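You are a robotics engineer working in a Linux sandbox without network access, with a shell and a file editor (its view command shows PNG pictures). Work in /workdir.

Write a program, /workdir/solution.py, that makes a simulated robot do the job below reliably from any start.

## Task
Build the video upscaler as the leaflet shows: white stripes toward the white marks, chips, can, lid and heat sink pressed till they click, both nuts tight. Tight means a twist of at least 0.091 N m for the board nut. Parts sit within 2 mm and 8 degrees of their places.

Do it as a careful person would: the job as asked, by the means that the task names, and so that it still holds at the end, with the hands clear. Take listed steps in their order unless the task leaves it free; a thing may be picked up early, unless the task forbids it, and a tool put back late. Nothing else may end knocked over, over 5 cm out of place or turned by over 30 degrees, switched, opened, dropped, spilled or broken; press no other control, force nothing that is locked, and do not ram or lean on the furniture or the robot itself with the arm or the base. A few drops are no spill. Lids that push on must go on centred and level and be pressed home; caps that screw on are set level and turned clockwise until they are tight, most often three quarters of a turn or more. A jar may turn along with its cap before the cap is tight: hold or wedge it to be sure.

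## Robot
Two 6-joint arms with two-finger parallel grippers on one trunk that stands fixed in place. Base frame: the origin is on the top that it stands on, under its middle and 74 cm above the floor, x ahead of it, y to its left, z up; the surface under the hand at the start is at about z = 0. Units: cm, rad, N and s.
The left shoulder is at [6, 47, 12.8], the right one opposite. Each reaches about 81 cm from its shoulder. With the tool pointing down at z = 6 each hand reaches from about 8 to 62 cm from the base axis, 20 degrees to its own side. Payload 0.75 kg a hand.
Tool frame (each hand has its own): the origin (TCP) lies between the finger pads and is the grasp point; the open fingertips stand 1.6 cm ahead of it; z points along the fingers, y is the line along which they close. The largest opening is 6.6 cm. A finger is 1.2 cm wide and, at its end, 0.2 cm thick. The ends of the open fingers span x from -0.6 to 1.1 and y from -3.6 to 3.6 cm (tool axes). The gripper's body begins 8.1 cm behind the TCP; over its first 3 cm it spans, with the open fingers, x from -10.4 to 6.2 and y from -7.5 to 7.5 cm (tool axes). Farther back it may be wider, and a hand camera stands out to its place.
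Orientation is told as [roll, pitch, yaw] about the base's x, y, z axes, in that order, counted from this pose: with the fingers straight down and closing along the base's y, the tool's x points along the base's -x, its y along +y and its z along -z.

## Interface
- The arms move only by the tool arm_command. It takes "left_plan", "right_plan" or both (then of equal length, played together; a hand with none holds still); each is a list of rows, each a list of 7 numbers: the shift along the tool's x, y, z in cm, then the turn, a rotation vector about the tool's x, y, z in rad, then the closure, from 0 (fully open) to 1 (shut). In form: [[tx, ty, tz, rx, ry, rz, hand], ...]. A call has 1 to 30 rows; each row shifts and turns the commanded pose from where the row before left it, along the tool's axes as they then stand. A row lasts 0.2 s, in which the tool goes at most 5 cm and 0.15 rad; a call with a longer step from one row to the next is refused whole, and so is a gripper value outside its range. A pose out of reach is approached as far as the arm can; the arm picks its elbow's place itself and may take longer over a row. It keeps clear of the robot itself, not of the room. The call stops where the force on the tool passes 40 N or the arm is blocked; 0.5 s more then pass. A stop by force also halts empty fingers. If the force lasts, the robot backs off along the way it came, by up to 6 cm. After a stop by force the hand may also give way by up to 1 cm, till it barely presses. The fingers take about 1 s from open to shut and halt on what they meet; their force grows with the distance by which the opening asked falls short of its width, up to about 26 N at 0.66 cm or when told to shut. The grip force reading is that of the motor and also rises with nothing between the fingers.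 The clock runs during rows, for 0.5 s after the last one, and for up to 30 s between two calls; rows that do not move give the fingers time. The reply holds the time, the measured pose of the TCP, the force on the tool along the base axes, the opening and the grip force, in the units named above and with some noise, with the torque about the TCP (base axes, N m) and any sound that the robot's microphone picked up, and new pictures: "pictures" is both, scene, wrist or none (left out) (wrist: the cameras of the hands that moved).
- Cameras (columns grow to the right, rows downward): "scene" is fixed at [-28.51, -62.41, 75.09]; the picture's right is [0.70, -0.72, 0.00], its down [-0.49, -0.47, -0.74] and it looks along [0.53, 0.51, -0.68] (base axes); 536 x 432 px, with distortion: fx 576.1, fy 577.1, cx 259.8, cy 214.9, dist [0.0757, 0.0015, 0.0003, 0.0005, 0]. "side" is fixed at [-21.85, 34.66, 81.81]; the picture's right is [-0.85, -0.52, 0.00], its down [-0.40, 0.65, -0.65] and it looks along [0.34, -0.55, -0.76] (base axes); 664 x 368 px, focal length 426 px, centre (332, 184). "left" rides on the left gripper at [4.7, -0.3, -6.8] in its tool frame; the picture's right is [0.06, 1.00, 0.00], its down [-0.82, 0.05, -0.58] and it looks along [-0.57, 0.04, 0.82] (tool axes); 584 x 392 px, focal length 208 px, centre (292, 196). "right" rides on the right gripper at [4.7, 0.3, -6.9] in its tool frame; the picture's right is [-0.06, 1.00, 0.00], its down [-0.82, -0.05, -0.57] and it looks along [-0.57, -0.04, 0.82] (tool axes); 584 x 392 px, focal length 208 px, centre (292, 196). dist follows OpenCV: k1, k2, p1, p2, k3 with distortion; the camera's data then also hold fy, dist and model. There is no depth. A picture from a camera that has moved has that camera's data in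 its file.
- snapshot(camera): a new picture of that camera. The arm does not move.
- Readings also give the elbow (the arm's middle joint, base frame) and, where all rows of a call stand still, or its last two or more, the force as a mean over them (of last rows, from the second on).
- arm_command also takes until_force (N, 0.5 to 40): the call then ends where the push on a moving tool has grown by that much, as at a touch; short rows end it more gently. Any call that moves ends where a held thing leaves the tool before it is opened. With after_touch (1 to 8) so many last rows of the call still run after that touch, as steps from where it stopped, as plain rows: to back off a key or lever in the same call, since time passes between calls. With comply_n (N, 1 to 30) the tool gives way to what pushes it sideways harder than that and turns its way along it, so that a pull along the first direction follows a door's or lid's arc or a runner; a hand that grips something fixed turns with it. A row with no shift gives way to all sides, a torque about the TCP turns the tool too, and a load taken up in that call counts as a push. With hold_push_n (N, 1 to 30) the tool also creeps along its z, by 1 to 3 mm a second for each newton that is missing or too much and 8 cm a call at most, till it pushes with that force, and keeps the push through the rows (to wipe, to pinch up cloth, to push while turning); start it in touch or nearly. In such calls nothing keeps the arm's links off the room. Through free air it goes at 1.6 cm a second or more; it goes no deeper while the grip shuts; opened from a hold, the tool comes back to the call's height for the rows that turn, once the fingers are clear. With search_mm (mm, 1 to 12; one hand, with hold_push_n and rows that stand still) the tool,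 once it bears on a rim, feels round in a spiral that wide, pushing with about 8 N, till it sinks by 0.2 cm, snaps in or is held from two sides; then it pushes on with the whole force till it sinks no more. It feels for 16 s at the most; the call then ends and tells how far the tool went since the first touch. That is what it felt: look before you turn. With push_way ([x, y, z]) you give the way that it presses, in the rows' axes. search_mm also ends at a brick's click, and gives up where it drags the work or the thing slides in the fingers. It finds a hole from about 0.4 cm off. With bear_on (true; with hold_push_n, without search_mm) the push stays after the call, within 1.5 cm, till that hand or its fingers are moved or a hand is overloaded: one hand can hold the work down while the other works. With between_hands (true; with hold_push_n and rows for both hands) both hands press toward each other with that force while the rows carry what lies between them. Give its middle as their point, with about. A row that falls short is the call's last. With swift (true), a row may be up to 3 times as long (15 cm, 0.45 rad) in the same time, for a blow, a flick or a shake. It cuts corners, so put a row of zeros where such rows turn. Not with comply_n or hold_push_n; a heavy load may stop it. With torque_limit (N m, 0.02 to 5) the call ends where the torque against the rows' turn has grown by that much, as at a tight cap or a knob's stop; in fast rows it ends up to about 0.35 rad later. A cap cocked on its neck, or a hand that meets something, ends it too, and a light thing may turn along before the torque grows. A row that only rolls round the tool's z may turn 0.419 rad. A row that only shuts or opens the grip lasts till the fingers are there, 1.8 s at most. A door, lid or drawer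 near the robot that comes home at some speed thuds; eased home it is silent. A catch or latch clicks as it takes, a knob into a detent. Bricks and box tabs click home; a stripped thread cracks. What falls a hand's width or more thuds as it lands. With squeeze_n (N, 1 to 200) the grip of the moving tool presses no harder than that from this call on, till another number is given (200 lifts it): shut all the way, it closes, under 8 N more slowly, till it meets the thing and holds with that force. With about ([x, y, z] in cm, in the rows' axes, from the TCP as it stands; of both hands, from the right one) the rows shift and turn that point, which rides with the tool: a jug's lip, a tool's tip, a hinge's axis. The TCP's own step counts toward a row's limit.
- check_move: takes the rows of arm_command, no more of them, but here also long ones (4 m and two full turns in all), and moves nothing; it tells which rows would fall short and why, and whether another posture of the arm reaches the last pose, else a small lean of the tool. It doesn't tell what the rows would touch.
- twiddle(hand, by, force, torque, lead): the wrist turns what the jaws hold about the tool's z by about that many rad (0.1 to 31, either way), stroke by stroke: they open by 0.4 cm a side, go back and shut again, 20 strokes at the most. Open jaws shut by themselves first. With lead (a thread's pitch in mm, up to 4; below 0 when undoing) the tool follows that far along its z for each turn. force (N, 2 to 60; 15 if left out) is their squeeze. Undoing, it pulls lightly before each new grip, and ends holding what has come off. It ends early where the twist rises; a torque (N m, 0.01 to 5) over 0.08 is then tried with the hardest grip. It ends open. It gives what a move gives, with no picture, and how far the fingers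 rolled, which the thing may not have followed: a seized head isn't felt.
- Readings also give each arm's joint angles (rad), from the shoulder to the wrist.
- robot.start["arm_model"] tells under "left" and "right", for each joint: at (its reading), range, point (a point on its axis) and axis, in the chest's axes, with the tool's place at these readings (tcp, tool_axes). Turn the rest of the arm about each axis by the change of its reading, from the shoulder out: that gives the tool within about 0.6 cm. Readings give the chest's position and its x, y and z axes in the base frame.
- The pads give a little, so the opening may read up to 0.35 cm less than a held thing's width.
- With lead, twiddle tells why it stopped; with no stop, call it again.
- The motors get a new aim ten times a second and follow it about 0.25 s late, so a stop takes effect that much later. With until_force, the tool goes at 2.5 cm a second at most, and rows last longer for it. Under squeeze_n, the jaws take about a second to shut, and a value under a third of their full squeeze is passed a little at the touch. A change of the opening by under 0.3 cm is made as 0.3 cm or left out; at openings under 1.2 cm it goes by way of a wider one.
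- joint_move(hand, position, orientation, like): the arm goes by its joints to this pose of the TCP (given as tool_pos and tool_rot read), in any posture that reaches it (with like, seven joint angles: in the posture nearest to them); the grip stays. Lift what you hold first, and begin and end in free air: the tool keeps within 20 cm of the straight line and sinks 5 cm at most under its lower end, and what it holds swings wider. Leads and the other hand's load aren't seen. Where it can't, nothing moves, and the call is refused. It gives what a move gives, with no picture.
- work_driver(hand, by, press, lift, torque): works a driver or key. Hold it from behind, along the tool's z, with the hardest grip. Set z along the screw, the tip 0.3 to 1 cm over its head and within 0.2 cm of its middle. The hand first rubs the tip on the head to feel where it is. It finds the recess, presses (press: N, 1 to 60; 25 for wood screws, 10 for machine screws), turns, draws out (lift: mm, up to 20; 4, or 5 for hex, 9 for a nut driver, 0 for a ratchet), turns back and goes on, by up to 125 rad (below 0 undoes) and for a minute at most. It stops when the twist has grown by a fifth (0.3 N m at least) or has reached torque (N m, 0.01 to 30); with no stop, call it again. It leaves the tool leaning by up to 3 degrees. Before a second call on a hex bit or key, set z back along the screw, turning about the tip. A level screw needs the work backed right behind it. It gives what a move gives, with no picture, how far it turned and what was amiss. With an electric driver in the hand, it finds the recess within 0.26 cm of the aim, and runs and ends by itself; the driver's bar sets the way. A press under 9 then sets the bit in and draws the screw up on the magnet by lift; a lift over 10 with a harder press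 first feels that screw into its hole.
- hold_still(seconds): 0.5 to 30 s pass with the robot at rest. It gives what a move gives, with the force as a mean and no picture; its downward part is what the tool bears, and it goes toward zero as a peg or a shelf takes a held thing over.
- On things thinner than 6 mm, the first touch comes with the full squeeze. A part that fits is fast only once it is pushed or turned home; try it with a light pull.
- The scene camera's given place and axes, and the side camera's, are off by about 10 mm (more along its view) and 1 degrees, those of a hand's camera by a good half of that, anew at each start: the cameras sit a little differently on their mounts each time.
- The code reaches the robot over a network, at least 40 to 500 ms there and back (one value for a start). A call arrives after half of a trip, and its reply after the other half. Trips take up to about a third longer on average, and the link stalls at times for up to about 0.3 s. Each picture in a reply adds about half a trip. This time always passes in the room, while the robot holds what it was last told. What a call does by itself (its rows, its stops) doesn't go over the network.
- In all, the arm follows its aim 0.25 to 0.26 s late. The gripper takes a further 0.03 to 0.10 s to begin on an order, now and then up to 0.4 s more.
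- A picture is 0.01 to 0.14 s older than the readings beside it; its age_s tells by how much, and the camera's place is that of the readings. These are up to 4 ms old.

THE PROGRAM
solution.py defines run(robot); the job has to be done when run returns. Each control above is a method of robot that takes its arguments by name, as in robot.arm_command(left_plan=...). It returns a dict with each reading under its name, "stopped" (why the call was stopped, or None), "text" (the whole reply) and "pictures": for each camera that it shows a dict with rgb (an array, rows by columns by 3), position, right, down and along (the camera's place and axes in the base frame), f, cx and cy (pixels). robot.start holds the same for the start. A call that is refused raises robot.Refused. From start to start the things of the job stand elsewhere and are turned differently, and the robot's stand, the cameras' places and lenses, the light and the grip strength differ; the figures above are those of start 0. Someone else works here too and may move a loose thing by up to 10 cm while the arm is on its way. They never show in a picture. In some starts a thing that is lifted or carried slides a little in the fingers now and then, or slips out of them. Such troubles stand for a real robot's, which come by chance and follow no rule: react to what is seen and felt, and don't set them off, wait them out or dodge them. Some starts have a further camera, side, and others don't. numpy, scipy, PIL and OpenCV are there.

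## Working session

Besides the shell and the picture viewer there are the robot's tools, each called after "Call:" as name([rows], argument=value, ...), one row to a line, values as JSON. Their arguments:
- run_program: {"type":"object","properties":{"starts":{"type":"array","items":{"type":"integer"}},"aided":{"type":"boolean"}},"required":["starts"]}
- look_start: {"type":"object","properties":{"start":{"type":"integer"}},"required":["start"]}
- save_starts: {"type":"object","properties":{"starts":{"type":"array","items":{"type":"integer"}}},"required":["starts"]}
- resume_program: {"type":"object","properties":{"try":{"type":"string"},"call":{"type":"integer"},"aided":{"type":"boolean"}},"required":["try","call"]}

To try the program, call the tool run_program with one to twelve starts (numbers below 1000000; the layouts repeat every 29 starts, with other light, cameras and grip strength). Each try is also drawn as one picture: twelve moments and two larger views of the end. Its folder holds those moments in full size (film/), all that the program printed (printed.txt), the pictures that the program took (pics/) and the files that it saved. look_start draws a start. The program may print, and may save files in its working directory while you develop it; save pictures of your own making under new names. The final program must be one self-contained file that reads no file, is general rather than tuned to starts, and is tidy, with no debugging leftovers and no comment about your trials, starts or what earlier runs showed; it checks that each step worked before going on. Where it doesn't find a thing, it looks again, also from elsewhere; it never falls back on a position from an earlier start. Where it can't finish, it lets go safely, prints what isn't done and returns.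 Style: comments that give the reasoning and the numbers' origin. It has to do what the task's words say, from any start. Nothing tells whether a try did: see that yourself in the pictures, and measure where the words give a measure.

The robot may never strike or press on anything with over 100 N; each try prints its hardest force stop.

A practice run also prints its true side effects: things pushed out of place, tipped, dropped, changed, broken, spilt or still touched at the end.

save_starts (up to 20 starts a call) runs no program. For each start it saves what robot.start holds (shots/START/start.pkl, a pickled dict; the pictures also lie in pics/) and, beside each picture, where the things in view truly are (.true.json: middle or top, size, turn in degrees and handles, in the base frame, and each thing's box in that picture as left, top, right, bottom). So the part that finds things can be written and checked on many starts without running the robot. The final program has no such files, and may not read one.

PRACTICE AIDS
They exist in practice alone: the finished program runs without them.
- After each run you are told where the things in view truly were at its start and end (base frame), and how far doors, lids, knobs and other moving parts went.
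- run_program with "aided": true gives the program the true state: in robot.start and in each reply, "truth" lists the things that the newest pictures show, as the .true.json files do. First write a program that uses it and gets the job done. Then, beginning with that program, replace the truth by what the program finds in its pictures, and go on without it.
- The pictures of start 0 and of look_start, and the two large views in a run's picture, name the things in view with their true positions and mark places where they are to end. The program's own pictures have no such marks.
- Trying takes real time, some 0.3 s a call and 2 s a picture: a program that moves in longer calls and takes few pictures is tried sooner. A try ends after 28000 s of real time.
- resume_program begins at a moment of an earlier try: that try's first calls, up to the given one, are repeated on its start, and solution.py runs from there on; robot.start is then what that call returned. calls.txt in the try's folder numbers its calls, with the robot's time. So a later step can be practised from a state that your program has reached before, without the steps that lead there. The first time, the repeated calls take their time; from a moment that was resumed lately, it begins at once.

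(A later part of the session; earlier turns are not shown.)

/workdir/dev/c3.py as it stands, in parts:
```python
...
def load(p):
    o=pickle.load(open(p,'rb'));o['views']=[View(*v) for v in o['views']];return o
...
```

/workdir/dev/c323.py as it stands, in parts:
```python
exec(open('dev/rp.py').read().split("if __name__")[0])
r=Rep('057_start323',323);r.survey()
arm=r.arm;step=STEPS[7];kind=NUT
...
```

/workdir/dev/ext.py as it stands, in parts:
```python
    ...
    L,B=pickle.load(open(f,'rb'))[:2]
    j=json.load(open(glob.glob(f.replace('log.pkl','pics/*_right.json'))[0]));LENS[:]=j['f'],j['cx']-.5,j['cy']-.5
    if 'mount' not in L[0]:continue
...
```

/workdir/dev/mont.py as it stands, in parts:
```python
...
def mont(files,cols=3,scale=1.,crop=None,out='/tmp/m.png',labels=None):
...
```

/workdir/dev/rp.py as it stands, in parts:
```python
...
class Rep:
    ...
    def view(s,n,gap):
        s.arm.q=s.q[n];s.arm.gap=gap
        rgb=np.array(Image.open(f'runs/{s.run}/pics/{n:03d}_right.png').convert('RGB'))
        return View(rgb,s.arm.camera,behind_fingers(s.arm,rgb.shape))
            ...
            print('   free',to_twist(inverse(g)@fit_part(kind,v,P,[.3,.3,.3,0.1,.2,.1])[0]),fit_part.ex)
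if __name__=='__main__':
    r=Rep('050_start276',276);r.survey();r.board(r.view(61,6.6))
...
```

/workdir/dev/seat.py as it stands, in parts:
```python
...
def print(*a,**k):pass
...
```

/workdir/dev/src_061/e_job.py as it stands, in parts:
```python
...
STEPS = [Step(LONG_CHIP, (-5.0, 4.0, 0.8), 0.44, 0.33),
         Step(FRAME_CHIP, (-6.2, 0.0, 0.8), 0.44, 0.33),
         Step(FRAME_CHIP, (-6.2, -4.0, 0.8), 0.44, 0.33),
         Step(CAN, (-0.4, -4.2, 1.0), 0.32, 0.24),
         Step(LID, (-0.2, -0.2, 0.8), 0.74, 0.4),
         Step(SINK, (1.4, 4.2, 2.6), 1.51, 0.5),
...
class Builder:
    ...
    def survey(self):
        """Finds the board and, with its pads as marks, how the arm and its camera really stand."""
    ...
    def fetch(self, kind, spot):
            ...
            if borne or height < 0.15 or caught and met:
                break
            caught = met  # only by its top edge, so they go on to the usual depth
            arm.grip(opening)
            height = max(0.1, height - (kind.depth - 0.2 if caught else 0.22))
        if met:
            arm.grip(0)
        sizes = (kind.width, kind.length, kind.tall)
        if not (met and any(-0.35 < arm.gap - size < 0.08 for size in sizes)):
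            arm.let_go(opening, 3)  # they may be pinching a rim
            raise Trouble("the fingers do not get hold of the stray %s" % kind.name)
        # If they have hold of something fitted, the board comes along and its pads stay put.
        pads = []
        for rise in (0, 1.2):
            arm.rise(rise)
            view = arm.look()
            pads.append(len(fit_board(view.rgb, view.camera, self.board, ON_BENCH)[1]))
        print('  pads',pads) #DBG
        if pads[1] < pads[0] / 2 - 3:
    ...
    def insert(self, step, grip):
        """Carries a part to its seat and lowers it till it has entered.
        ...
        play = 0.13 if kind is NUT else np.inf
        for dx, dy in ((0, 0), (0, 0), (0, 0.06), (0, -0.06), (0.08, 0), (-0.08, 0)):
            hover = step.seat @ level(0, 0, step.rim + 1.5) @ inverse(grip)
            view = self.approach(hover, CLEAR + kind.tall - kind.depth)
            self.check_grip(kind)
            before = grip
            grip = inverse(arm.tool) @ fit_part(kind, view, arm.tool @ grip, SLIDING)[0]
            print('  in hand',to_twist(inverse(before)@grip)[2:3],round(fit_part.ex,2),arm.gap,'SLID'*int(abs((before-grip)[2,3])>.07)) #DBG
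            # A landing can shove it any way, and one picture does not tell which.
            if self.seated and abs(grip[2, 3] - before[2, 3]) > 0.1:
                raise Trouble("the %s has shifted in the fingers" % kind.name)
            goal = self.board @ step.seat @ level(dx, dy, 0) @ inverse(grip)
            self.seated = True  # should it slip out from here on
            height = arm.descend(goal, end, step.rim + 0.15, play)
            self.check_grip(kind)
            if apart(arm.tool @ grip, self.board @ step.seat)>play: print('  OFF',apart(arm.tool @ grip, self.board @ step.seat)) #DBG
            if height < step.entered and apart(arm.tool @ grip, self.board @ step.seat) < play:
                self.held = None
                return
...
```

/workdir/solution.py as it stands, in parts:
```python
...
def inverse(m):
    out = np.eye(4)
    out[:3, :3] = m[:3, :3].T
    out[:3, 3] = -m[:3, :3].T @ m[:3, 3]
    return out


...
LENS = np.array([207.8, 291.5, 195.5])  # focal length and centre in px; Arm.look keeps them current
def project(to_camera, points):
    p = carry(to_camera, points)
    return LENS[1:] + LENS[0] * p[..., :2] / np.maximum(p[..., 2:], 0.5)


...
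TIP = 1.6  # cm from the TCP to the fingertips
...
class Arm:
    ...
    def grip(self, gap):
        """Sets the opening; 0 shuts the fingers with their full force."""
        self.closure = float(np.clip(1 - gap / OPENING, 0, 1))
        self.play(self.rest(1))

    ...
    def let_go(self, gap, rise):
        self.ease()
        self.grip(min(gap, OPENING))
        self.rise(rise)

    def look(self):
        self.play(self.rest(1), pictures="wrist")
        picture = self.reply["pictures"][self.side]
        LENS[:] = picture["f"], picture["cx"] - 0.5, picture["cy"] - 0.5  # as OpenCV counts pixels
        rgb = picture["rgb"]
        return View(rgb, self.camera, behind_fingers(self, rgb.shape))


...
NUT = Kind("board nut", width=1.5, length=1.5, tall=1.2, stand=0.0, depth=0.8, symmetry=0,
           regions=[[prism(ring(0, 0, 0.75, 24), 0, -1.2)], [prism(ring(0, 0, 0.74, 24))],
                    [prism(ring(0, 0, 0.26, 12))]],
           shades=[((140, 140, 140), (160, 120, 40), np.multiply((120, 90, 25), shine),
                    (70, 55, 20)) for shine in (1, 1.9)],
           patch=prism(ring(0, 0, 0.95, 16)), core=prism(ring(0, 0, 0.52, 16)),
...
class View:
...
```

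Call:
run_program(starts=[330,331,332,333,334,335,336,337,338,339,340,341])

```text
start 330: the program ran to its end; ended at 1374 s after 996 calls; force stops 0; side effects: none; picture: runs/061_start330/film.png
truly, at the start (base frame, cm): upscaler board middle [16.3, 3.7, 1.7], turned -84.0 degrees; output board middle [8.1, -31.1, 1.1], turned -88.0 degrees; long scaler chip middle [16.7, -19.6, 1.2], turned -88.0 degrees; frame store chip middle [12.1, -18.8, 1.2], turned -88.0 degrees; frame store chip middle [7.5, -18.9, 1.2], turned -88.0 degrees; clock can middle [3.1, -18.9, 1.3], turned -88.0 degrees; shield lid middle [4.1, -24.9, 0.8], turned -88.0 degrees; heat sink middle [9.7, -24.7, 1.5], turned -88.0 degrees; board nut middle [17.2, -26.6, 1.0], turned -88.0 degrees; board nut middle [17.3, -31.8, 1.0], turned -88.0 degrees; chip tray middle [10.3, -24.8, 0.7], turned -88.0 degrees; leaflet middle [41.2, 1.8, 13.3], turned -77.0 degrees
truly, at the end (base frame, cm): upscaler board middle [16.3, 3.9, 1.7], turned -84.0 degrees; output board middle [17.0, -2.8, 2.9], turned -85.0 degrees; long scaler chip middle [19.8, 9.3, 1.9], turned -85.0 degrees; frame store chip middle [15.7, 10.1, 1.9], turned -85.0 degrees; frame store chip middle [11.7, 9.7, 1.9], turned -85.0 degrees; clock can middle [12.1, 3.9, 2.0], turned -84.0 degrees; shield lid middle [16.1, 4.1, 1.8], turned -84.0 degrees; heat sink middle [20.7, 3.0, 2.9], turned -85.0 degrees; board nut middle [12.6, -3.3, 3.0], turned -86.0 degrees; board nut middle [21.4, -2.4, 3.0], turned -89.0 degrees; chip tray middle [10.3, -24.8, 0.7], turned -88.0 degrees; leaflet middle [41.2, 1.8, 13.3], turned -77.0 degrees
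All parts are fitted.

start 331: the program ran to its end; ended at 1357 s after 1013 calls; force stops 0; side effects: none; picture: runs/061_start331/film.png
truly, at the start (base frame, cm): upscaler board middle [16.7, 5.4, 1.7], turned -77.0 degrees; output board middle [9.7, -31.3, 1.1], turned -94.0 degrees; long scaler chip middle [19.6, -20.7, 1.2], turned -94.0 degrees; frame store chip middle [15.0, -19.4, 1.2], turned -94.0 degrees; frame store chip middle [10.5, -19.1, 1.2], turned -94.0 degrees; clock can middle [6.1, -18.5, 1.3], turned -94.0 degrees; shield lid middle [6.4, -24.6, 0.8], turned -94.0 degrees; heat sink middle [12.0, -25.0, 1.5], turned -94.0 degrees; board nut middle [19.2, -27.7, 1.0], turned -94.0 degrees; board nut middle [18.8, -32.9, 1.0], turned -94.0 degrees; chip tray middle [12.6, -25.2, 0.7], turned -94.0 degrees; leaflet middle [40.5, 1.8, 13.3], turned -88.0 degrees
truly, at the end (base frame, cm): upscaler board middle [16.6, 5.6, 1.7], turned -80.0 degrees; output board middle [17.7, -1.1, 2.9], turned -80.0 degrees; long scaler chip middle [19.6, 11.2, 1.9], turned -80.0 degrees; frame store chip middle [15.5, 11.7, 1.9], turned -80.0 degrees; frame store chip middle [11.6, 11.0, 1.9], turned -80.0 degrees; clock can middle [12.4, 5.2, 2.0], turned -80.0 degrees; shield lid middle [16.3, 5.7, 1.8], turned -80.0 degrees; heat sink middle [21.0, 4.9, 2.9], turned -79.0 degrees; board nut middle [13.4, -1.9, 3.0], turned -85.0 degrees; board nut middle [22.1, -0.4, 3.0], turned -82.0 degrees; chip tray middle [12.6, -25.2, 0.7], turned -94.0 degrees; leaflet middle [40.5, 1.8, 13.3], turned -88.0 degrees
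All parts are fitted.

start 332: the program ran to its end; ended at 1552 s after 1027 calls; force stops 0; side effects: none; picture: runs/061_start332/film.png
truly, at the start (base frame, cm): upscaler board middle [15.5, -0.2, 1.7], turned -85.0 degrees; output board middle [9.9, -30.8, 1.1], turned -102.0 degrees; long scaler chip middle [20.9, -21.7, 1.2], turned -102.0 degrees; frame store chip middle [16.6, -19.7, 1.2], turned -102.0 degrees; frame store chip middle [12.1, -18.8, 1.2], turned -102.0 degrees; clock can middle [7.9, -17.7, 1.3], turned -102.0 degrees; shield lid middle [7.4, -23.8, 0.8], turned -102.0 degrees; heat sink middle [12.9, -24.9, 1.5], turned -102.0 degrees; board nut middle [19.7, -28.6, 1.0], turned -102.0 degrees; board nut middle [18.7, -33.6, 1.0], turned -102.0 degrees; leaflet middle [40.8, -4.5, 13.3], turned -85.0 degrees; chip tray middle [13.5, -25.2, 0.7], turned -102.0 degrees
truly, at the end (base frame, cm): upscaler board middle [15.6, -0.1, 1.7], turned -85.0 degrees; output board middle [16.1, -6.8, 2.9], turned -85.0 degrees; long scaler chip middle [19.1, 5.2, 1.9], turned -85.0 degrees; frame store chip middle [15.0, 6.0, 1.9], turned -85.0 degrees; frame store chip middle [11.0, 5.7, 1.9], turned -85.0 degrees; clock can middle [11.3, -0.1, 2.0], turned -85.0 degrees; shield lid middle [15.3, 0.1, 1.8], turned -85.0 degrees; heat sink middle [19.9, -1.2, 2.9], turned -85.0 degrees; board nut middle [11.8, -7.3, 3.0], turned -92.0 degrees; board nut middle [20.5, -6.5, 3.0], turned -90.0 degrees; chip tray middle [13.5, -25.2, 0.7], turned -102.0 degrees; leaflet middle [40.8, -4.5, 13.3], turned -85.0 degrees
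All parts are fitted.

start 333: the program ran to its end; ended at 1558 s after 1031 calls; force stops 0; side effects: none; picture: runs/061_start333/film.png
truly, at the start (base frame, cm): upscaler board middle [18.9, 3.2, 1.7], turned -101.0 degrees; output board middle [10.0, -31.7, 1.1], turned -98.0 degrees; long scaler chip middle [20.6, -21.9, 1.2], turned -98.0 degrees; frame store chip middle [16.1, -20.2, 1.2], turned -98.0 degrees; frame store chip middle [11.6, -19.6, 1.2], turned -98.0 degrees; clock can middle [7.3, -18.8, 1.3], turned -98.0 degrees; shield lid middle [7.2, -24.8, 0.8], turned -98.0 degrees; heat sink middle [12.7, -25.6, 1.5], turned -98.0 degrees; board nut middle [19.8, -28.8, 1.0], turned -98.0 degrees; board nut middle [19.0, -34.0, 1.0], turned -98.0 degrees; chip tray middle [13.3, -25.9, 0.7], turned -98.0 degrees; leaflet middle [39.5, -2.6, 13.3], turned -89.0 degrees
truly, at the end (base frame, cm): upscaler board middle [19.1, 3.2, 1.7], turned -100.0 degrees; output board middle [18.0, -3.5, 2.9], turned -100.0 degrees; long scaler chip middle [23.9, 7.4, 1.9], turned -100.0 degrees; frame store chip middle [16.2, 9.9, 1.9], turned -100.0 degrees; frame store chip middle [20.1, 9.3, 1.9], turned -99.0 degrees; clock can middle [15.0, 4.2, 2.0], turned -100.0 degrees; shield lid middle [19.0, 3.4, 1.8], turned -100.0 degrees; heat sink middle [23.0, 1.1, 2.9], turned -100.0 degrees; board nut middle [13.7, -2.8, 3.0], turned -102.0 degrees; board nut middle [22.3, -4.3, 3.0], turned -102.0 degrees; chip tray middle [13.3, -25.9, 0.7], turned -98.0 degrees; leaflet middle [39.5, -2.6, 13.3], turned -89.0 degrees
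All parts are fitted.

start 334: the program ran to its end; ended at 1619 s after 1088 calls; force stops 0; side effects: none; picture: runs/061_start334/film.png
truly, at the start (base frame, cm): upscaler board middle [13.9, 4.3, 1.7], turned -94.0 degrees; output board middle [7.2, -27.6, 1.1], turned -94.0 degrees; long scaler chip middle [17.0, -17.1, 1.2], turned -94.0 degrees; frame store chip middle [12.5, -15.7, 1.2], turned -94.0 degrees; frame store chip middle [7.9, -15.4, 1.2], turned -94.0 degrees; clock can middle [3.5, -14.9, 1.3], turned -94.0 degrees; shield lid middle [3.9, -20.9, 0.8], turned -94.0 degrees; heat sink middle [9.5, -21.3, 1.5], turned -94.0 degrees; board nut middle [16.7, -24.1, 1.0], turned -94.0 degrees; board nut middle [16.3, -29.2, 1.0], turned -94.0 degrees; chip tray middle [10.0, -21.6, 0.7], turned -94.0 degrees
truly, at the end (base frame, cm): upscaler board middle [14.6, 5.1, 1.7], turned -94.0 degrees; output board middle [14.2, -1.6, 2.9], turned -94.0 degrees; long scaler chip middle [18.9, 9.8, 1.9], turned -93.0 degrees; frame store chip middle [15.0, 11.2, 1.9], turned -93.0 degrees; frame store chip middle [11.0, 11.5, 1.9], turned -93.0 degrees; clock can middle [10.4, 5.7, 2.0], turned -94.0 degrees; shield lid middle [14.4, 5.3, 1.8], turned -94.0 degrees; heat sink middle [18.7, 3.4, 2.9], turned -93.0 degrees; board nut middle [9.8, -1.4, 3.0], turned -114.0 degrees; board nut middle [18.5, -2.0, 3.0], turned -117.0 degrees; chip tray middle [10.0, -21.5, 0.7], turned -94.0 degrees; leaflet middle [35.8, 4.6, 13.3], turned -93.0 degrees
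Trouble: the board nut has shifted in the fingers
All parts are fitted.

start 335: the program ran to its end; ended at 1149 s after 961 calls; force stops 0; side effects: none; picture: runs/061_start335/film.png
truly, at the start (base frame, cm): upscaler board middle [16.3, 0.2, 1.7], turned -79.0 degrees; output board middle [8.5, -31.8, 1.1], turned -89.0 degrees; long scaler chip middle [17.4, -20.5, 1.2], turned -89.0 degrees; frame store chip middle [12.7, -19.5, 1.2], turned -89.0 degrees; frame store chip middle [8.1, -19.6, 1.2], turned -89.0 degrees; clock can middle [3.7, -19.4, 1.3], turned -89.0 degrees; shield lid middle [4.6, -25.4, 0.8], turned -89.0 degrees; heat sink middle [10.2, -25.4, 1.5], turned -89.0 degrees; board nut middle [17.6, -27.5, 1.0], turned -89.0 degrees; board nut middle [17.7, -32.7, 1.0], turned -89.0 degrees; leaflet middle [41.4, -1.2, 13.3], turned -95.0 degrees; chip tray middle [10.8, -25.5, 0.7], turned -89.0 degrees
truly, at the end (base frame, cm): upscaler board middle [16.3, 0.3, 1.7], turned -79.0 degrees; output board middle [17.4, -6.4, 2.9], turned -79.0 degrees; long scaler chip middle [19.3, 5.9, 1.9], turned -80.0 degrees; frame store chip middle [11.2, 5.6, 1.9], turned -79.0 degrees; frame store chip middle [15.1, 6.4, 1.9], turned -79.0 degrees; clock can middle [12.1, -0.1, 2.0], turned -79.0 degrees; shield lid middle [16.0, 0.4, 1.8], turned -79.0 degrees; heat sink middle [20.6, -0.3, 2.9], turned -79.0 degrees; board nut middle [13.2, -7.2, 3.0], turned -82.0 degrees; board nut middle [21.8, -5.6, 3.0], turned -84.0 degrees; chip tray middle [10.8, -25.5, 0.7], turned -89.0 degrees; leaflet middle [41.4, -1.2, 13.3], turned -95.0 degrees
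All parts are fitted.

start 336: the program ran to its end; ended at 1452 s after 1022 calls; force stops 0; side effects: none; picture: runs/061_start336/film.png
truly, at the start (base frame, cm): upscaler board middle [18.1, 4.2, 1.7], turned -83.0 degrees; output board middle [11.1, -31.1, 1.1], turned -103.0 degrees; long scaler chip middle [22.4, -22.2, 1.2], turned -103.0 degrees; frame store chip middle [18.1, -20.2, 1.2], turned -103.0 degrees; frame store chip middle [13.7, -19.2, 1.2], turned -103.0 degrees; clock can middle [9.4, -18.0, 1.3], turned -103.0 degrees; shield lid middle [8.9, -24.0, 0.8], turned -103.0 degrees; heat sink middle [14.3, -25.3, 1.5], turned -103.0 degrees; board nut middle [21.0, -29.1, 1.0], turned -103.0 degrees; board nut middle [19.9, -34.2, 1.0], turned -103.0 degrees; leaflet middle [40.8, -2.6, 13.3], turned -93.0 degrees; chip tray middle [14.9, -25.6, 0.7], turned -103.0 degrees
truly, at the end (base frame, cm): upscaler board middle [18.4, 4.1, 1.7], turned -81.0 degrees; output board middle [19.4, -2.5, 2.9], turned -82.0 degrees; long scaler chip middle [21.6, 9.7, 1.9], turned -81.0 degrees; frame store chip middle [17.4, 10.3, 1.9], turned -81.0 degrees; frame store chip middle [13.5, 9.7, 1.9], turned -81.0 degrees; clock can middle [14.1, 3.9, 2.0], turned -81.0 degrees; shield lid middle [18.1, 4.3, 1.8], turned -81.0 degrees; heat sink middle [22.7, 3.4, 2.9], turned -81.0 degrees; board nut middle [23.7, -1.9, 3.0], turned -76.0 degrees; board nut middle [15.0, -3.2, 3.0], turned -96.0 degrees; chip tray middle [14.9, -25.6, 0.7], turned -103.0 degrees; leaflet middle [40.8, -2.6, 13.3], turned -93.0 degrees
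All parts are fitted.

start 337: the program ran to its end; ended at 1462 s after 1217 calls; force stops 0; side effects: none; picture: runs/061_start337/film.png
truly, at the start (base frame, cm): upscaler board middle [16.1, 4.7, 1.7], turned -102.0 degrees; output board middle [11.0, -30.3, 1.1], turned -89.0 degrees; long scaler chip middle [19.7, -18.9, 1.2], turned -89.0 degrees; frame store chip middle [15.1, -18.0, 1.2], turned -89.0 degrees; frame store chip middle [10.5, -18.1, 1.2], turned -89.0 degrees; clock can middle [6.1, -18.0, 1.3], turned -89.0 degrees; shield lid middle [7.1, -24.0, 0.8], turned -89.0 degrees; heat sink middle [12.7, -23.9, 1.5], turned -89.0 degrees; board nut middle [20.1, -25.9, 1.0], turned -89.0 degrees; board nut middle [20.3, -31.1, 1.0], turned -89.0 degrees
truly, at the end (base frame, cm): upscaler board middle [16.5, 4.5, 1.7], turned -99.0 degrees; output board middle [15.4, -2.2, 2.9], turned -99.0 degrees; long scaler chip middle [21.2, 8.9, 1.9], turned -99.0 degrees; frame store chip middle [17.4, 10.6, 1.9], turned -99.0 degrees; frame store chip middle [13.5, 11.2, 1.9], turned -99.0 degrees; clock can middle [12.4, 5.5, 2.0], turned -98.0 degrees; shield lid middle [16.3, 4.7, 1.8], turned -99.0 degrees; heat sink middle [20.5, 2.5, 2.9], turned -99.0 degrees; board nut middle [11.1, -1.6, 3.0], turned -104.0 degrees; board nut middle [19.8, -2.9, 3.0], turned -100.0 degrees; chip tray middle [13.2, -24.1, 0.7], turned -88.0 degrees; leaflet middle [42.6, -4.0, 13.3], turned -90.0 degrees
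Trouble: the clock can lies askew on its seat
All parts are fitted.

start 338: the program ran to its end; ended at 419 s after 296 calls; force stops 0; side effects: none; picture: runs/061_start338/film.png
truly, at the start (base frame, cm): upscaler board middle [18.9, 4.7, 1.7], turned -99.0 degrees; output board middle [11.5, -31.5, 1.1], turned -94.0 degrees; long scaler chip middle [21.3, -20.9, 1.2], turned -94.0 degrees; frame store chip middle [16.8, -19.6, 1.2], turned -94.0 degrees; frame store chip middle [12.2, -19.3, 1.2], turned -94.0 degrees; clock can middle [7.8, -18.8, 1.3], turned -94.0 degrees; shield lid middle [8.2, -24.8, 0.8], turned -94.0 degrees; heat sink middle [13.8, -25.2, 1.5], turned -94.0 degrees; board nut middle [21.0, -27.9, 1.0], turned -94.0 degrees; board nut middle [20.6, -33.1, 1.0], turned -94.0 degrees; chip tray middle [14.4, -25.4, 0.7], turned -94.0 degrees
truly, at the end (base frame, cm): upscaler board middle [18.8, 0.4, 1.7], turned -97.0 degrees; output board middle [19.0, -29.8, 1.1], turned -173.0 degrees; long scaler chip middle [26.4, -5.8, 1.1], turned 157.0 degrees; frame store chip middle [32.8, -32.8, 1.2], turned -174.0 degrees; frame store chip middle [31.8, -28.3, 1.2], turned -174.0 degrees; clock can middle [31.3, -23.9, 1.1], turned -173.0 degrees; shield lid middle [25.7, -25.4, 0.8], turned -173.0 degrees; heat sink middle [26.7, -30.9, 1.5], turned -173.0 degrees; board nut middle [25.5, -38.3, 1.0], turned -175.0 degrees; board nut middle [20.0, -38.8, 1.0], turned -175.0 degrees; chip tray middle [26.9, -31.4, 0.7], turned -174.0 degrees; leaflet middle [44.1, -3.3, 13.3], turned -77.0 degrees
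Trouble: the long scaler chip has shifted in the fingers
Trouble: stopped in row 9 (right hand): the held thing left the tool; the commanded pose is now the measured one
Trouble: the long scaler chip does not lie right side up
Trouble: the fingers do not get hold of the stray long scaler chip
Trouble: a pose is out of reach
Trouble: the stray long scaler chip cannot be put right
Trouble: the stray long scaler chip cannot be put right
Trouble: the stray long scaler chip cannot be put right
Stopped: 8 tries have failed
Not done: long scaler chip, frame store chip, frame store chip, clock can, shield lid, heat sink, output board, board nut, board nut

start 339: the program ran to its end; ended at 2268 s after 1603 calls; force stops 0; side effects: none; picture: runs/061_start339/film.png
truly, at the start (base frame, cm): upscaler board middle [17.1, -1.5, 1.7], turned -87.0 degrees; output board middle [8.9, -31.4, 1.1], turned -90.0 degrees; long scaler chip middle [17.9, -20.2, 1.2], turned -90.0 degrees; frame store chip middle [13.3, -19.2, 1.2], turned -90.0 degrees; frame store chip middle [8.7, -19.2, 1.2], turned -90.0 degrees; clock can middle [4.3, -19.0, 1.3], turned -90.0 degrees; shield lid middle [5.1, -25.0, 0.8], turned -90.0 degrees; heat sink middle [10.7, -25.0, 1.5], turned -90.0 degrees; board nut middle [18.1, -27.2, 1.0], turned -90.0 degrees; board nut middle [18.1, -32.4, 1.0], turned -90.0 degrees; chip tray middle [11.3, -25.2, 0.7], turned -90.0 degrees
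truly, at the end (base frame, cm): upscaler board middle [17.1, -0.8, 1.7], turned -88.0 degrees; output board middle [17.3, -7.6, 2.9], turned -88.0 degrees; long scaler chip middle [20.9, 4.3, 1.9], turned -88.0 degrees; frame store chip middle [12.9, 5.2, 1.9], turned -88.0 degrees; frame store chip middle [16.9, 5.3, 1.9], turned -88.0 degrees; clock can middle [12.9, -0.6, 2.0], turned -88.0 degrees; shield lid middle [16.9, -0.7, 1.8], turned -88.0 degrees; heat sink middle [21.3, -2.1, 2.9], turned -88.0 degrees; board nut middle [13.0, -7.8, 3.0], turned -93.0 degrees; board nut middle [21.8, -7.5, 3.0], turned -113.0 degrees; chip tray middle [11.3, -25.2, 0.7], turned -90.0 degrees; leaflet middle [41.1, 2.0, 13.3], turned -94.0 degrees
Trouble: the nut is not tight: it took 0.083 N m
All parts are fitted.

start 340: the program ran to its end; ended at 1173 s after 951 calls; force stops 0; side effects: none; picture: runs/061_start340/film.png
truly, at the start (base frame, cm): upscaler board middle [16.8, -0.1, 1.7], turned -95.0 degrees; output board middle [10.4, -30.8, 1.1], turned -97.0 degrees; long scaler chip middle [20.7, -20.7, 1.2], turned -97.0 degrees; frame store chip middle [16.2, -19.2, 1.2], turned -97.0 degrees; frame store chip middle [11.7, -18.6, 1.2], turned -97.0 degrees; clock can middle [7.3, -17.9, 1.3], turned -97.0 degrees; shield lid middle [7.4, -23.9, 0.8], turned -97.0 degrees; heat sink middle [12.9, -24.6, 1.5], turned -97.0 degrees; board nut middle [20.0, -27.7, 1.0], turned -97.0 degrees; board nut middle [19.4, -32.9, 1.0], turned -97.0 degrees; chip tray middle [13.5, -24.9, 0.7], turned -97.0 degrees
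truly, at the end (base frame, cm): upscaler board middle [16.8, -0.1, 1.7], turned -94.0 degrees; output board middle [16.2, -6.8, 2.9], turned -94.0 degrees; long scaler chip middle [21.2, 4.6, 1.9], turned -94.0 degrees; frame store chip middle [17.3, 6.1, 1.9], turned -94.0 degrees; frame store chip middle [13.3, 6.4, 1.9], turned -95.0 degrees; clock can middle [12.7, 0.6, 2.0], turned -94.0 degrees; shield lid middle [16.6, 0.1, 1.8], turned -94.0 degrees; heat sink middle [20.9, -1.8, 2.9], turned -94.0 degrees; board nut middle [20.7, -7.2, 3.0], turned -117.0 degrees; board nut middle [11.9, -6.5, 3.0], turned -110.0 degrees; chip tray middle [13.6, -24.9, 0.7], turned -97.0 degrees; leaflet middle [40.6, 0.9, 13.3], turned -86.0 degrees
All parts are fitted.

start 341: the program ran to its end; ended at 1286 s after 981 calls; force stops 0; side effects: none; picture: runs/061_start341/film.png
truly, at the start (base frame, cm): upscaler board middle [15.4, 1.2, 1.7], turned -99.0 degrees; output board middle [10.3, -30.8, 1.1], turned -86.0 degrees; long scaler chip middle [18.5, -19.0, 1.2], turned -86.0 degrees; frame store chip middle [13.8, -18.3, 1.2], turned -86.0 degrees; frame store chip middle [9.2, -18.6, 1.2], turned -86.0 degrees; clock can middle [4.8, -18.7, 1.3], turned -86.0 degrees; shield lid middle [6.1, -24.7, 0.8], turned -86.0 degrees; heat sink middle [11.7, -24.3, 1.5], turned -86.0 degrees; board nut middle [19.2, -25.9, 1.0], turned -86.0 degrees; board nut middle [19.6, -31.1, 1.0], turned -86.0 degrees; chip tray middle [12.3, -24.4, 0.7], turned -86.0 degrees; leaflet middle [42.0, -1.9, 13.3], turned -88.0 degrees
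truly, at the end (base frame, cm): upscaler board middle [16.6, 0.3, 1.7], turned -96.0 degrees; output board middle [15.8, -6.4, 2.9], turned -96.0 degrees; long scaler chip middle [21.2, 4.8, 1.9], turned -96.0 degrees; frame store chip middle [13.3, 6.9, 1.9], turned -96.0 degrees; frame store chip middle [17.3, 6.4, 1.9], turned -96.0 degrees; clock can middle [12.5, 1.1, 2.0], turned -97.0 degrees; shield lid middle [16.5, 0.5, 1.8], turned -96.0 degrees; heat sink middle [20.7, -1.6, 2.9], turned -96.0 degrees; board nut middle [20.3, -7.0, 3.0], turned -100.0 degrees; board nut middle [11.5, -6.0, 3.0], turned -105.0 degrees; chip tray middle [12.3, -24.4, 0.7], turned -86.0 degrees; leaflet middle [42.0, -1.9, 13.3], turned -88.0 degrees
All parts are fitted.
```

```bash
cd /workdir; cmp solution.py dev/final_061.py && echo same; cat runs/061_start338/printed.txt; ls runs/061_start338/pics/*_right.png | sed 's/.*\///' | sort -n | tr '\n' ' '; cat runs/061_start338/calls.txt | tr '\n' ';' | sed 's/ s arm_command//g' | cut -c1-3200
```

```text
same
Trouble: the long scaler chip has shifted in the fingers
Trouble: stopped in row 9 (right hand): the held thing left the tool; the commanded pose is now the measured one
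Trouble: the long scaler chip does not lie right side up
Trouble: the fingers do not get hold of the stray long scaler chip
Trouble: a pose is out of reach
Trouble: the stray long scaler chip cannot be put right
Trouble: the stray long scaler chip cannot be put right
Trouble: the stray long scaler chip cannot be put right
Stopped: 8 tries have failed
Not done: long scaler chip, frame store chip, frame store chip, clock can, shield lid, heat sink, output board, board nut, board nut
000_right.png 005_right.png 008_right.png 010_right.png 013_right.png 016_right.png 018_right.png 021_right.png 023_right.png 026_right.png 028_right.png 031_right.png 054_right.png 056_right.png 059_right.png 061_right.png 064_right.png 066_right.png 069_right.png 072_right.png 074_right.png 092_right.png 096_right.png 112_right.png 124_right.png 126_right.png 128_right.png 131_right.png 133_right.png 135_right.png 172_right.png 174_right.png 198_right.png 207_right.png 210_right.png 212_right.png 214_right.png 216_right.png 219_right.png 267_right.png 270_right.png 272_right.png 274_right.png 276_right.png 278_right.png 287_right.png 289_right.png 291_right.png 294_right.png 296_right.png 298_right.png 307_right.png 309_right.png 311_right.png 313_right.png 315_right.png 317_right.png 326_right.png 328_right.png 330_right.png 332_right.png 335_right.png 337_right.png 1 6.0;2 6.9 s joint_move;3 10.3;4 11.2;5 13.0;6 13.8;7 16.0;8 16.8;9 20.2;10 21.1;11 23.8;12 24.6;13 26.7;14 27.5;15 30.7;16 31.6;17 34.7;18 35.7;19 37.8;20 38.6;21 40.7;22 41.5;23 43.8;24 44.6;25 45.7;26 46.5;27 47.4;28 48.2;29 49.0;30 49.9;31 50.7;32 51.5;33 52.4;34 53.2;35 54.4;36 57.7;37 58.5;38 59.4;39 60.6;40 61.6;41 63.6;42 65.7;43 66.5;44 68.2;45 69.1;46 71.2;47 72.0;48 74.1;49 74.9;50 76.8;51 77.7;52 79.6;53 80.4;54 82.9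;55 83.8;56 88.6;57 89.5;58 91.5;59 92.4;60 93.9;61 95.1;62 96.0;63 96.8;64 97.6;65 98.4;66 99.3;67 100.1;68 100.9;69 101.8;70 102.6;71 103.4;72 104.3;73 105.3;74 106.1;75 107.7;76 111.2;77 112.0;78 113.0;79 113.8;80 114.7;81 115.5;82 116.3;83 117.1;84 118.0;85 118.8;86 119.6;87 120.5;88 121.4;89 122.6;90 124.0;91 124.9;92 125.9;93 128.8;94 129.6;95 130.8;96 131.7;97 133.9;98 134.8 s joint_move;99 136.8;100 138.8;101 139.7;102 141.8;103 142.6;104 144.7;105 145.5;106 147.4;107 148.2;108 150.1;109 151.0;110 153.5;111 154.4;112 160.4;113 161.3;114 162.1;115 162.9;116 163.8;117 164.6;118 165.4;119 166.2;120 167.1;121 167.9;122 168.8;123 170.0;124 171.2;125 172.4;126 173.7;127 174.5;128 175.3;129 176.6;130 177.8;131 178.8;132 180.0;133 181.3;134 182.1;135 182.9;136 184.4;137 185.4;138 186.2;139 187.0;140 187.9;141 189.7;142 190.6;143 191.6;144 192.4;145 193.9;146 194.8;147 196.5;148 201.1;149 202.0;150 202.8;151 203.7;152 204.5;153 205.3;154 206.2;155 207.0;156 207.8;157 208.7;158 209.5;159 210.3;160 211.2;161 212.0;162 212.8;163 214.0;164 215.3;165 216.3;166 218.5;167 222.2;168 223.0;169 224.3;170 225.6;171 226.4;172 228.6;173 229.5 s joint_move;174 233.5;175 235.8;176 236.6;177 238.7;178 239.6;179 241.7;180 242.5;181 244.4;182 245.3;183 247.2;184 248.0;185 250.3;186 251.2;187 256.9;188 257.8;189 258.6;190 259.4;191 260.3;192 261.1;193 261.9;194 262.7;195 263.6;196 264.4;197 265.2;198 266.5;199 267.7;200 268.9;201 270.2;202 271.0;203 271.8;204 273.1;205 274.3;206 275.1;207 276.4;208 277.6;209 278.4;210 279.3;211 280.1;212 280.9;213 282.2;214 284.2;215 285.1;216 285.9;217 286.7;218 287.6;219 288.8;220 290.0;221 291.9;222 293.9;223 296.2;224 297.0;225 298.2;226 299.0;227 301.3;228 302.1 s joint_move;229 304.8;230 306.8;231 307.6;232 309.7;233 310.6;234 312.7;235 313.5;236 315.4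;237 316.2;238 318.1;239 318.9;240 321.4;241 322.3;242 327.3;243 328.5;244 329.3;245 331.6;246 332.4 s joint_move;247 336.1;248 338.1;249 338.9;250 341.1;251 341.9;252 344.0;253 344.8;254 346.7;255 347.6;256 349.5;257 350.3;258 352.9;259 353.8;260 357.6;261 358.9;262 359.7;263 361.9;264 362.8 s joint_move;265 366.4;266 368.5;267 369.3;268 371.4;269 372.2;270 374.3;271 375.2;272 377.1;273 377.9;274 379.8;275 380.6;276 383.1;277 384.0;278 387.7;279 388.9;280 389.8;281 392.0;282 392.9 s joint_move;283 396.5;284 398.6;285 399.4;286 401.5;287 402.3;288 404.4;289 405.3;290 407.2;291 408.0;292 409.9;293 410.8;294 413.2;295 414.1;296 419.0;
```

View /workdir/runs/061_start338/film.png

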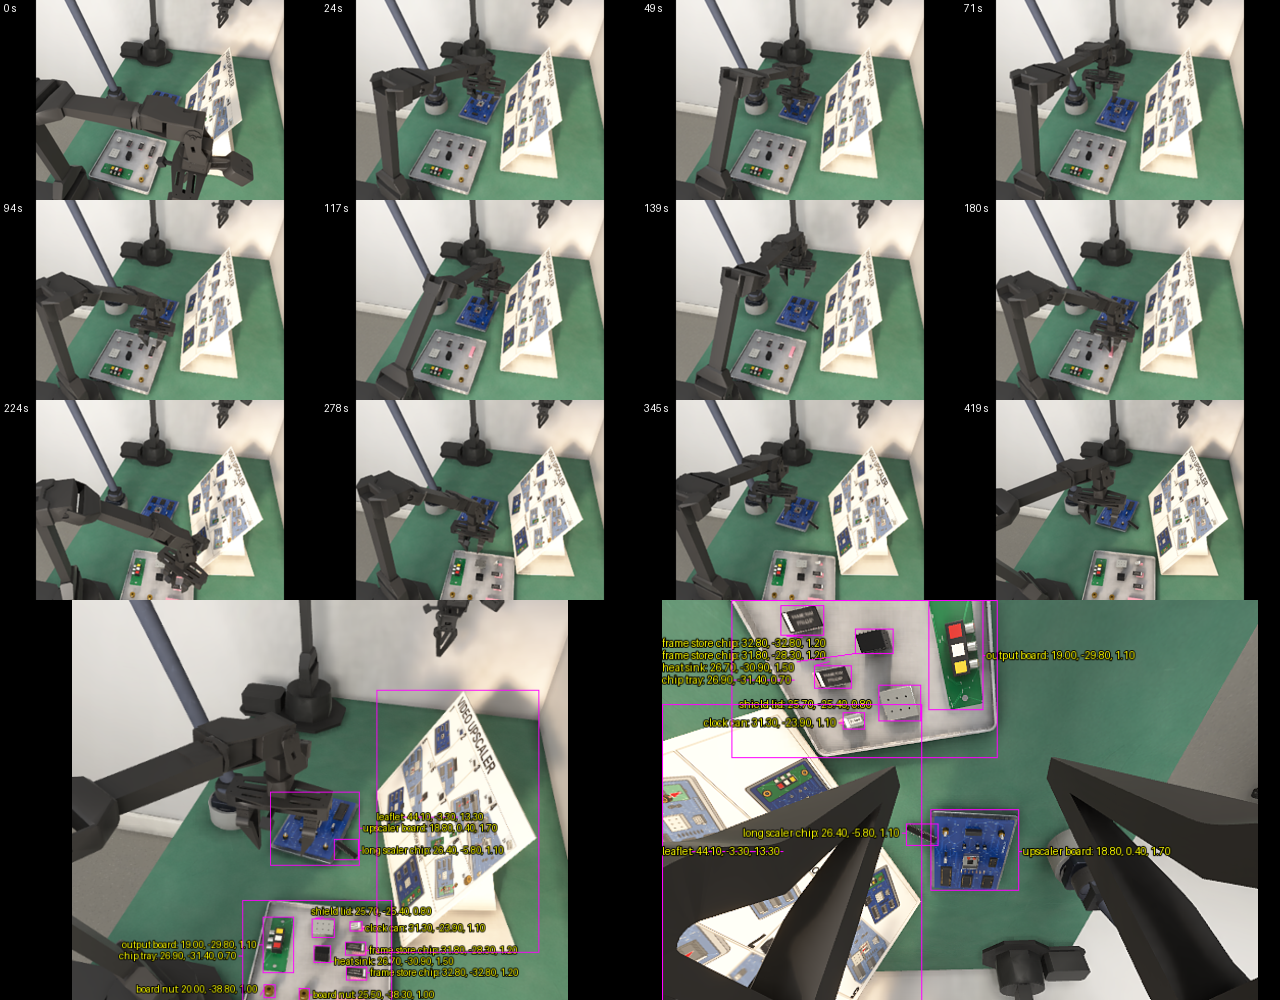

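```bash
cd /workdir; P=runs/061_start338/pics; python dev/mont.py /tmp/m.png 4 0.6 - $P/059_right.png $P/061_right.png $P/064_right.png $P/092_right.png $P/096_right.png $P/112_right.png $P/124_right.png $P/126_right.png $P/128_right.png $P/131_right.png $P/172_right.png $P/174_right.png; sed -n '/^def find_changes/,/^def search_part/p' src/d_parts.py | head -50; sed -n '/^def in_the_open/,/^def /p' src/e_job.py
```

```text
def find_changes(before, after, grid, longest):
    """The patches that differ between two scans, each point as the nearest camera sees it.

    Returns those up to `longest` cm as (weight, pose), with the pose's x along the patch.
    """
    change, nearest = np.zeros(grid.shape[:2], np.float32), np.full(grid.shape[:2], np.inf)
    for old, new in zip(before, after):
        (a, seen), (b, seen_now) = top_view(old, grid), top_view(new, grid)
        a, b = (cv2.GaussianBlur(np.log(top + 20), (0, 0), 0.6) for top in (a, b))
        seen = cv2.erode(np.uint8(seen & seen_now), None, iterations=3) > 0
        b -= np.median((b - a)[seen])  # the exposure changes from picture to picture
        distance = np.linalg.norm(grid - new.camera[:3, 3], axis=-1)
        use = seen & (distance < nearest)
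        # A shade counts as new only where no neighbouring point had it.
        change[use] = np.maximum(b - cv2.dilate(a, None), cv2.erode(a, None) - b).max(axis=2)[use]
        nearest[use] = distance[use]
    # A tenth is the pictures' grain; the cap keeps a thin glint from outweighing a whole part.
    change = cv2.GaussianBlur(np.clip(change - 0.1, 0, 0.3), (0, 0), 1.5)
    find_changes.dbg=change #DBG
    count, labels = cv2.connectedComponents(np.uint8(change > 0.05))
    patches = []
    for label in range(1, count):
        points, weights = grid[labels == label], change[labels == label]
        if len(points) > 30 and np.ptp(points, axis=0).max() < longest:  # 30 are a third of a nut
            (xx, xy), (_, yy) = np.cov(points[:, :2].T, aweights=weights)
            patches.append((weights.sum(), level(*np.average(points, 0, weights),
                                                 np.arctan2(2 * xy, xx - yy) / 2)))
    return patches


def on_any_ground(kind):
    """The kind as it may look on the bench or the board too, at the price of more false finds."""
    more = [(ground, *shades[1:]) for ground in kind.grounds for shades in kind.shades]
    return replace(kind, shades=kind.shades + more)


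def correlate(layers, patterns):
    return sum(cv2.matchTemplate(layer, pattern.astype(np.float32), cv2.TM_CCORR)
               for layer, pattern in zip(layers, patterns))


def search_part(kind, view, middle, half, yaws, step=0.1):
def in_the_open(part):
    """Not on the leaflet, whose drawings look like the parts, nor at or behind the trunk."""
    x, y = part[:2, 3]
    return (x < 25 or y < -26) and x > -3 and np.hypot(x, y) > 9


def field_end(mount, height):
```

View /tmp/m.png

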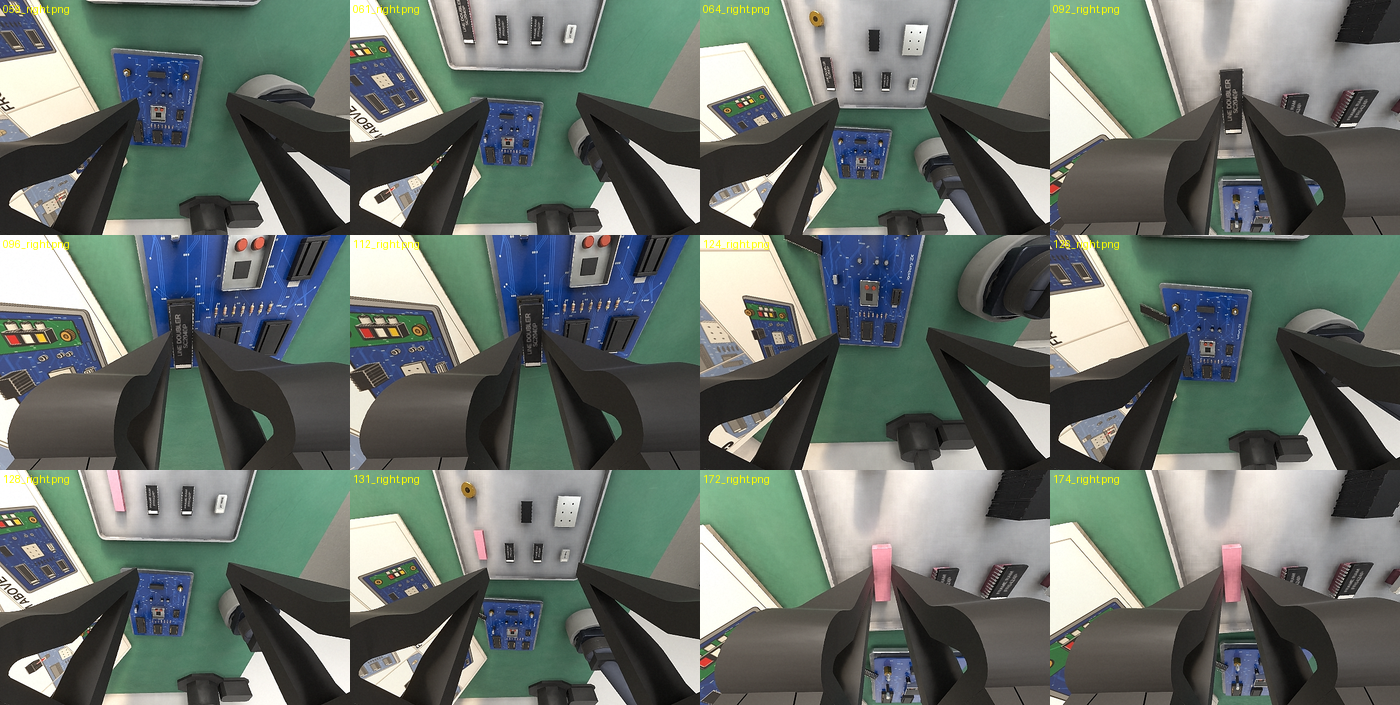

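Call:
save_starts(starts=[338])

```text
shots/338: start.pkl, pics/000_scene.true.json, pics/000_right.true.json, pics/000_left.true.json, pics/000_side.true.json
```

```bash
cd /workdir; python - <<'E'
def sub(f,a,b):
    s=open(f).read();assert s.count(a)==1,(f,a,s.count(a));open(f,'w').write(s.replace(a,b))
sub('src/e_job.py','''            # A landing can shove it any way, and one picture does not tell which.
            if self.seated and abs(grip[2, 3] - before[2, 3]) > 0.1:
''','''            # The stud can shove a nut any way in the fingers, and one picture does not tell which.
            if kind is NUT and self.seated and abs(grip[2, 3] - before[2, 3]) > 0.1:
''')
sub('src/e_job.py','''        if not (met and any(-0.35 < arm.gap - size < 0.08 for size in sizes)):
            arm.let_go(opening, 3)  # they may be pinching a rim
''','''        if not (met and any(-0.35 < arm.gap - size < 0.08 for size in sizes)) or holds_foam(arm):
            arm.let_go(opening, 3)  # a rim or a foam block would take the tray along
''')
sub('src/e_job.py','''def field_end(mount, height):''','''def holds_foam(arm):
    """Whether what lies between the fingertips is pink, as only the tray's foam blocks are."""
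    points = [(x, 0, TIP - 0.3) for x in np.linspace(0, 0.7, 8)]
    column, row = np.round(project(inverse(arm.mount), points)).astype(int).T
    red, green, blue = np.median(arm.look().rgb[row, column], axis=0)
    # Brass and the red jack have a quarter as much blue as red, the foam three quarters.
    return red > 1.2 * green + 10 and blue > red / 2


def field_end(mount, height):''')
E
cat > dev/c338.py <<'E'
exec(open('dev/rp.py').read().split("if __name__")[0])
def show(r,n):
    v=r.view(n,1.0);r.arm.look=lambda:v
    c,w=np.round(project(inverse(r.arm.mount),[(x,0,TIP-.3) for x in np.linspace(0,.7,8)])).astype(int).T
    print(n,np.median(v.rgb[w,c],axis=0),holds_foam(r.arm))
r=Rep('061_start338',338);r.survey()
for n in (92,96,112,172,174):show(r,n)
r=Rep('057_start323',323);r.survey()
for n in (663,835,837,930,1024):show(r,n)
# every logged picture with a part in the fingers must not count as foam
class A:pass
import collections;cnt=collections.Counter()
for f in sorted(glob.glob('runs/05[5-6]*/log.pkl')+glob.glob('runs/047*/log.pkl')):
    L=pickle.load(open(f,'rb'))[0]
    j=json.load(open(glob.glob(f.replace('log.pkl','pics/*_right.json'))[0]));LENS[:]=j['f'],j['cx']-.5,j['cy']-.5
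    for e in L:
        k={s.kind.name:s.kind for s in STEPS}.get(e['tag'])
        if k and 'mount' in e and -.35<e['gap']-k.width<.08:
            a=A();a.mount=e['mount'];a.look=lambda:View(e['rgb'],None,None);cnt[e['tag'],bool(holds_foam(a))]+=1
print(cnt)
E
timeout 250 python dev/c338.py; sh mk.sh final; awk 'length>100' solution.py; grep -c DBG solution.py; python -c "import ast;ast.parse(open('solution.py').read())"; diff dev/final_061.py solution.py
```

```text
fingers [-0.064  0.093  0.12   0.    -0.     0.002]
survey 7 0.11792822478945512 0.6408450704225352 [ 0.    -0.003  0.012 -0.01   0.012 -0.006] [-0.473 -0.052  0.216  0.008  0.004 -0.002]
92 [63.  58.5 54.5] False
96 [51.5 49.5 48. ] False
112 [34.  32.  31.5] False
172 [209.  131.5 141. ] True
174 [204.5 129.5 139.5] True
fingers [-0.158 -0.071  0.072 -0.    -0.    -0.006]
survey 7 0.14957899767451888 0.6408450704225352 [-0.    -0.001  0.004  0.024 -0.006 -0.012] [ 0.202 -0.292  1.091 -0.01  -0.004 -0.005]
663 [112.5  87.5  38.5] False
835 [117.   84.5  23. ] False
837 [124.  89.  25.] False
930 [88.  70.  23.5] False
1024 [99.  77.5 26. ] False
Counter({('board nut', False): 121, ('frame store chip', False): 85, ('long scaler chip', False): 47, ('output board', False): 43, ('shield lid', False): 37, ('clock can', False): 34, ('heat sink', False): 31, ('frame store chip', True): 2})
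0
966a967,975
> def holds_foam(arm):
>     """Whether what lies between the fingertips is pink, as only the tray's foam blocks are."""
>     points = [(x, 0, TIP - 0.3) for x in np.linspace(0, 0.7, 8)]
>     column, row = np.round(project(inverse(arm.mount), points)).astype(int).T
>     red, green, blue = np.median(arm.look().rgb[row, column], axis=0)
>     # Brass and the red jack have a quarter as much blue as red, the foam three quarters.
>     return red > 1.2 * green + 10 and blue > red / 2
> 
> 
1335,1336c1344,1345
<         if not (met and any(-0.35 < arm.gap - size < 0.08 for size in sizes)):
<             arm.let_go(opening, 3)  # they may be pinching a rim
---
>         if not (met and any(-0.35 < arm.gap - size < 0.08 for size in sizes)) or holds_foam(arm):
>             arm.let_go(opening, 3)  # a rim or a foam block would take the tray along
1428,1429c1437,1438
<             # A landing can shove it any way, and one picture does not tell which.
<             if self.seated and abs(grip[2, 3] - before[2, 3]) > 0.1:
---
>             # The stud can shove a nut any way in the fingers, and one picture does not tell which.
>             if kind is NUT and self.seated and abs(grip[2, 3] - before[2, 3]) > 0.1:
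```

```bash
cd /workdir; sed -i 's|    # Brass and the red jack have a quarter as much blue as red, the foam three quarters.|    # Brass and the red jack have at most a third as much blue as red, the foam two thirds.|' src/e_job.py
cat > dev/c338b.py <<'E'
exec(open('dev/rp.py').read().split("if __name__")[0])
sys.path.insert(0,'dev');from mont import mont
class A:pass
ims=[];lab=[]
for f in sorted(glob.glob('runs/05[5-6]*/log.pkl')+glob.glob('runs/047*/log.pkl')):
    L=pickle.load(open(f,'rb'))[0]
    j=json.load(open(glob.glob(f.replace('log.pkl','pics/*_right.json'))[0]));LENS[:]=j['f'],j['cx']-.5,j['cy']-.5
    for e in L:
        if e['tag']=='frame store chip' and 'mount' in e and -.35<e['gap']-1.55<.08:
            a=A();a.mount=e['mount'];a.look=lambda:View(e['rgb'],None,None)
            if holds_foam(a): ims.append(e['rgb']);lab.append('%s %.0f gap %.2f'%(f[5:17],e['t'],e['gap']))
print(lab);mont(ims,2,2,(170,90,410,290),labels=lab)
E
timeout 100 python dev/c338b.py; sh mk.sh final; cp solution.py dev/final_062.py; rm -rf dev/src_062; cp -r src dev/src_062; awk 'length>100' solution.py
```

```text
['047_start257 316 gap 1.38', '047_start257 319 gap 1.38']
```

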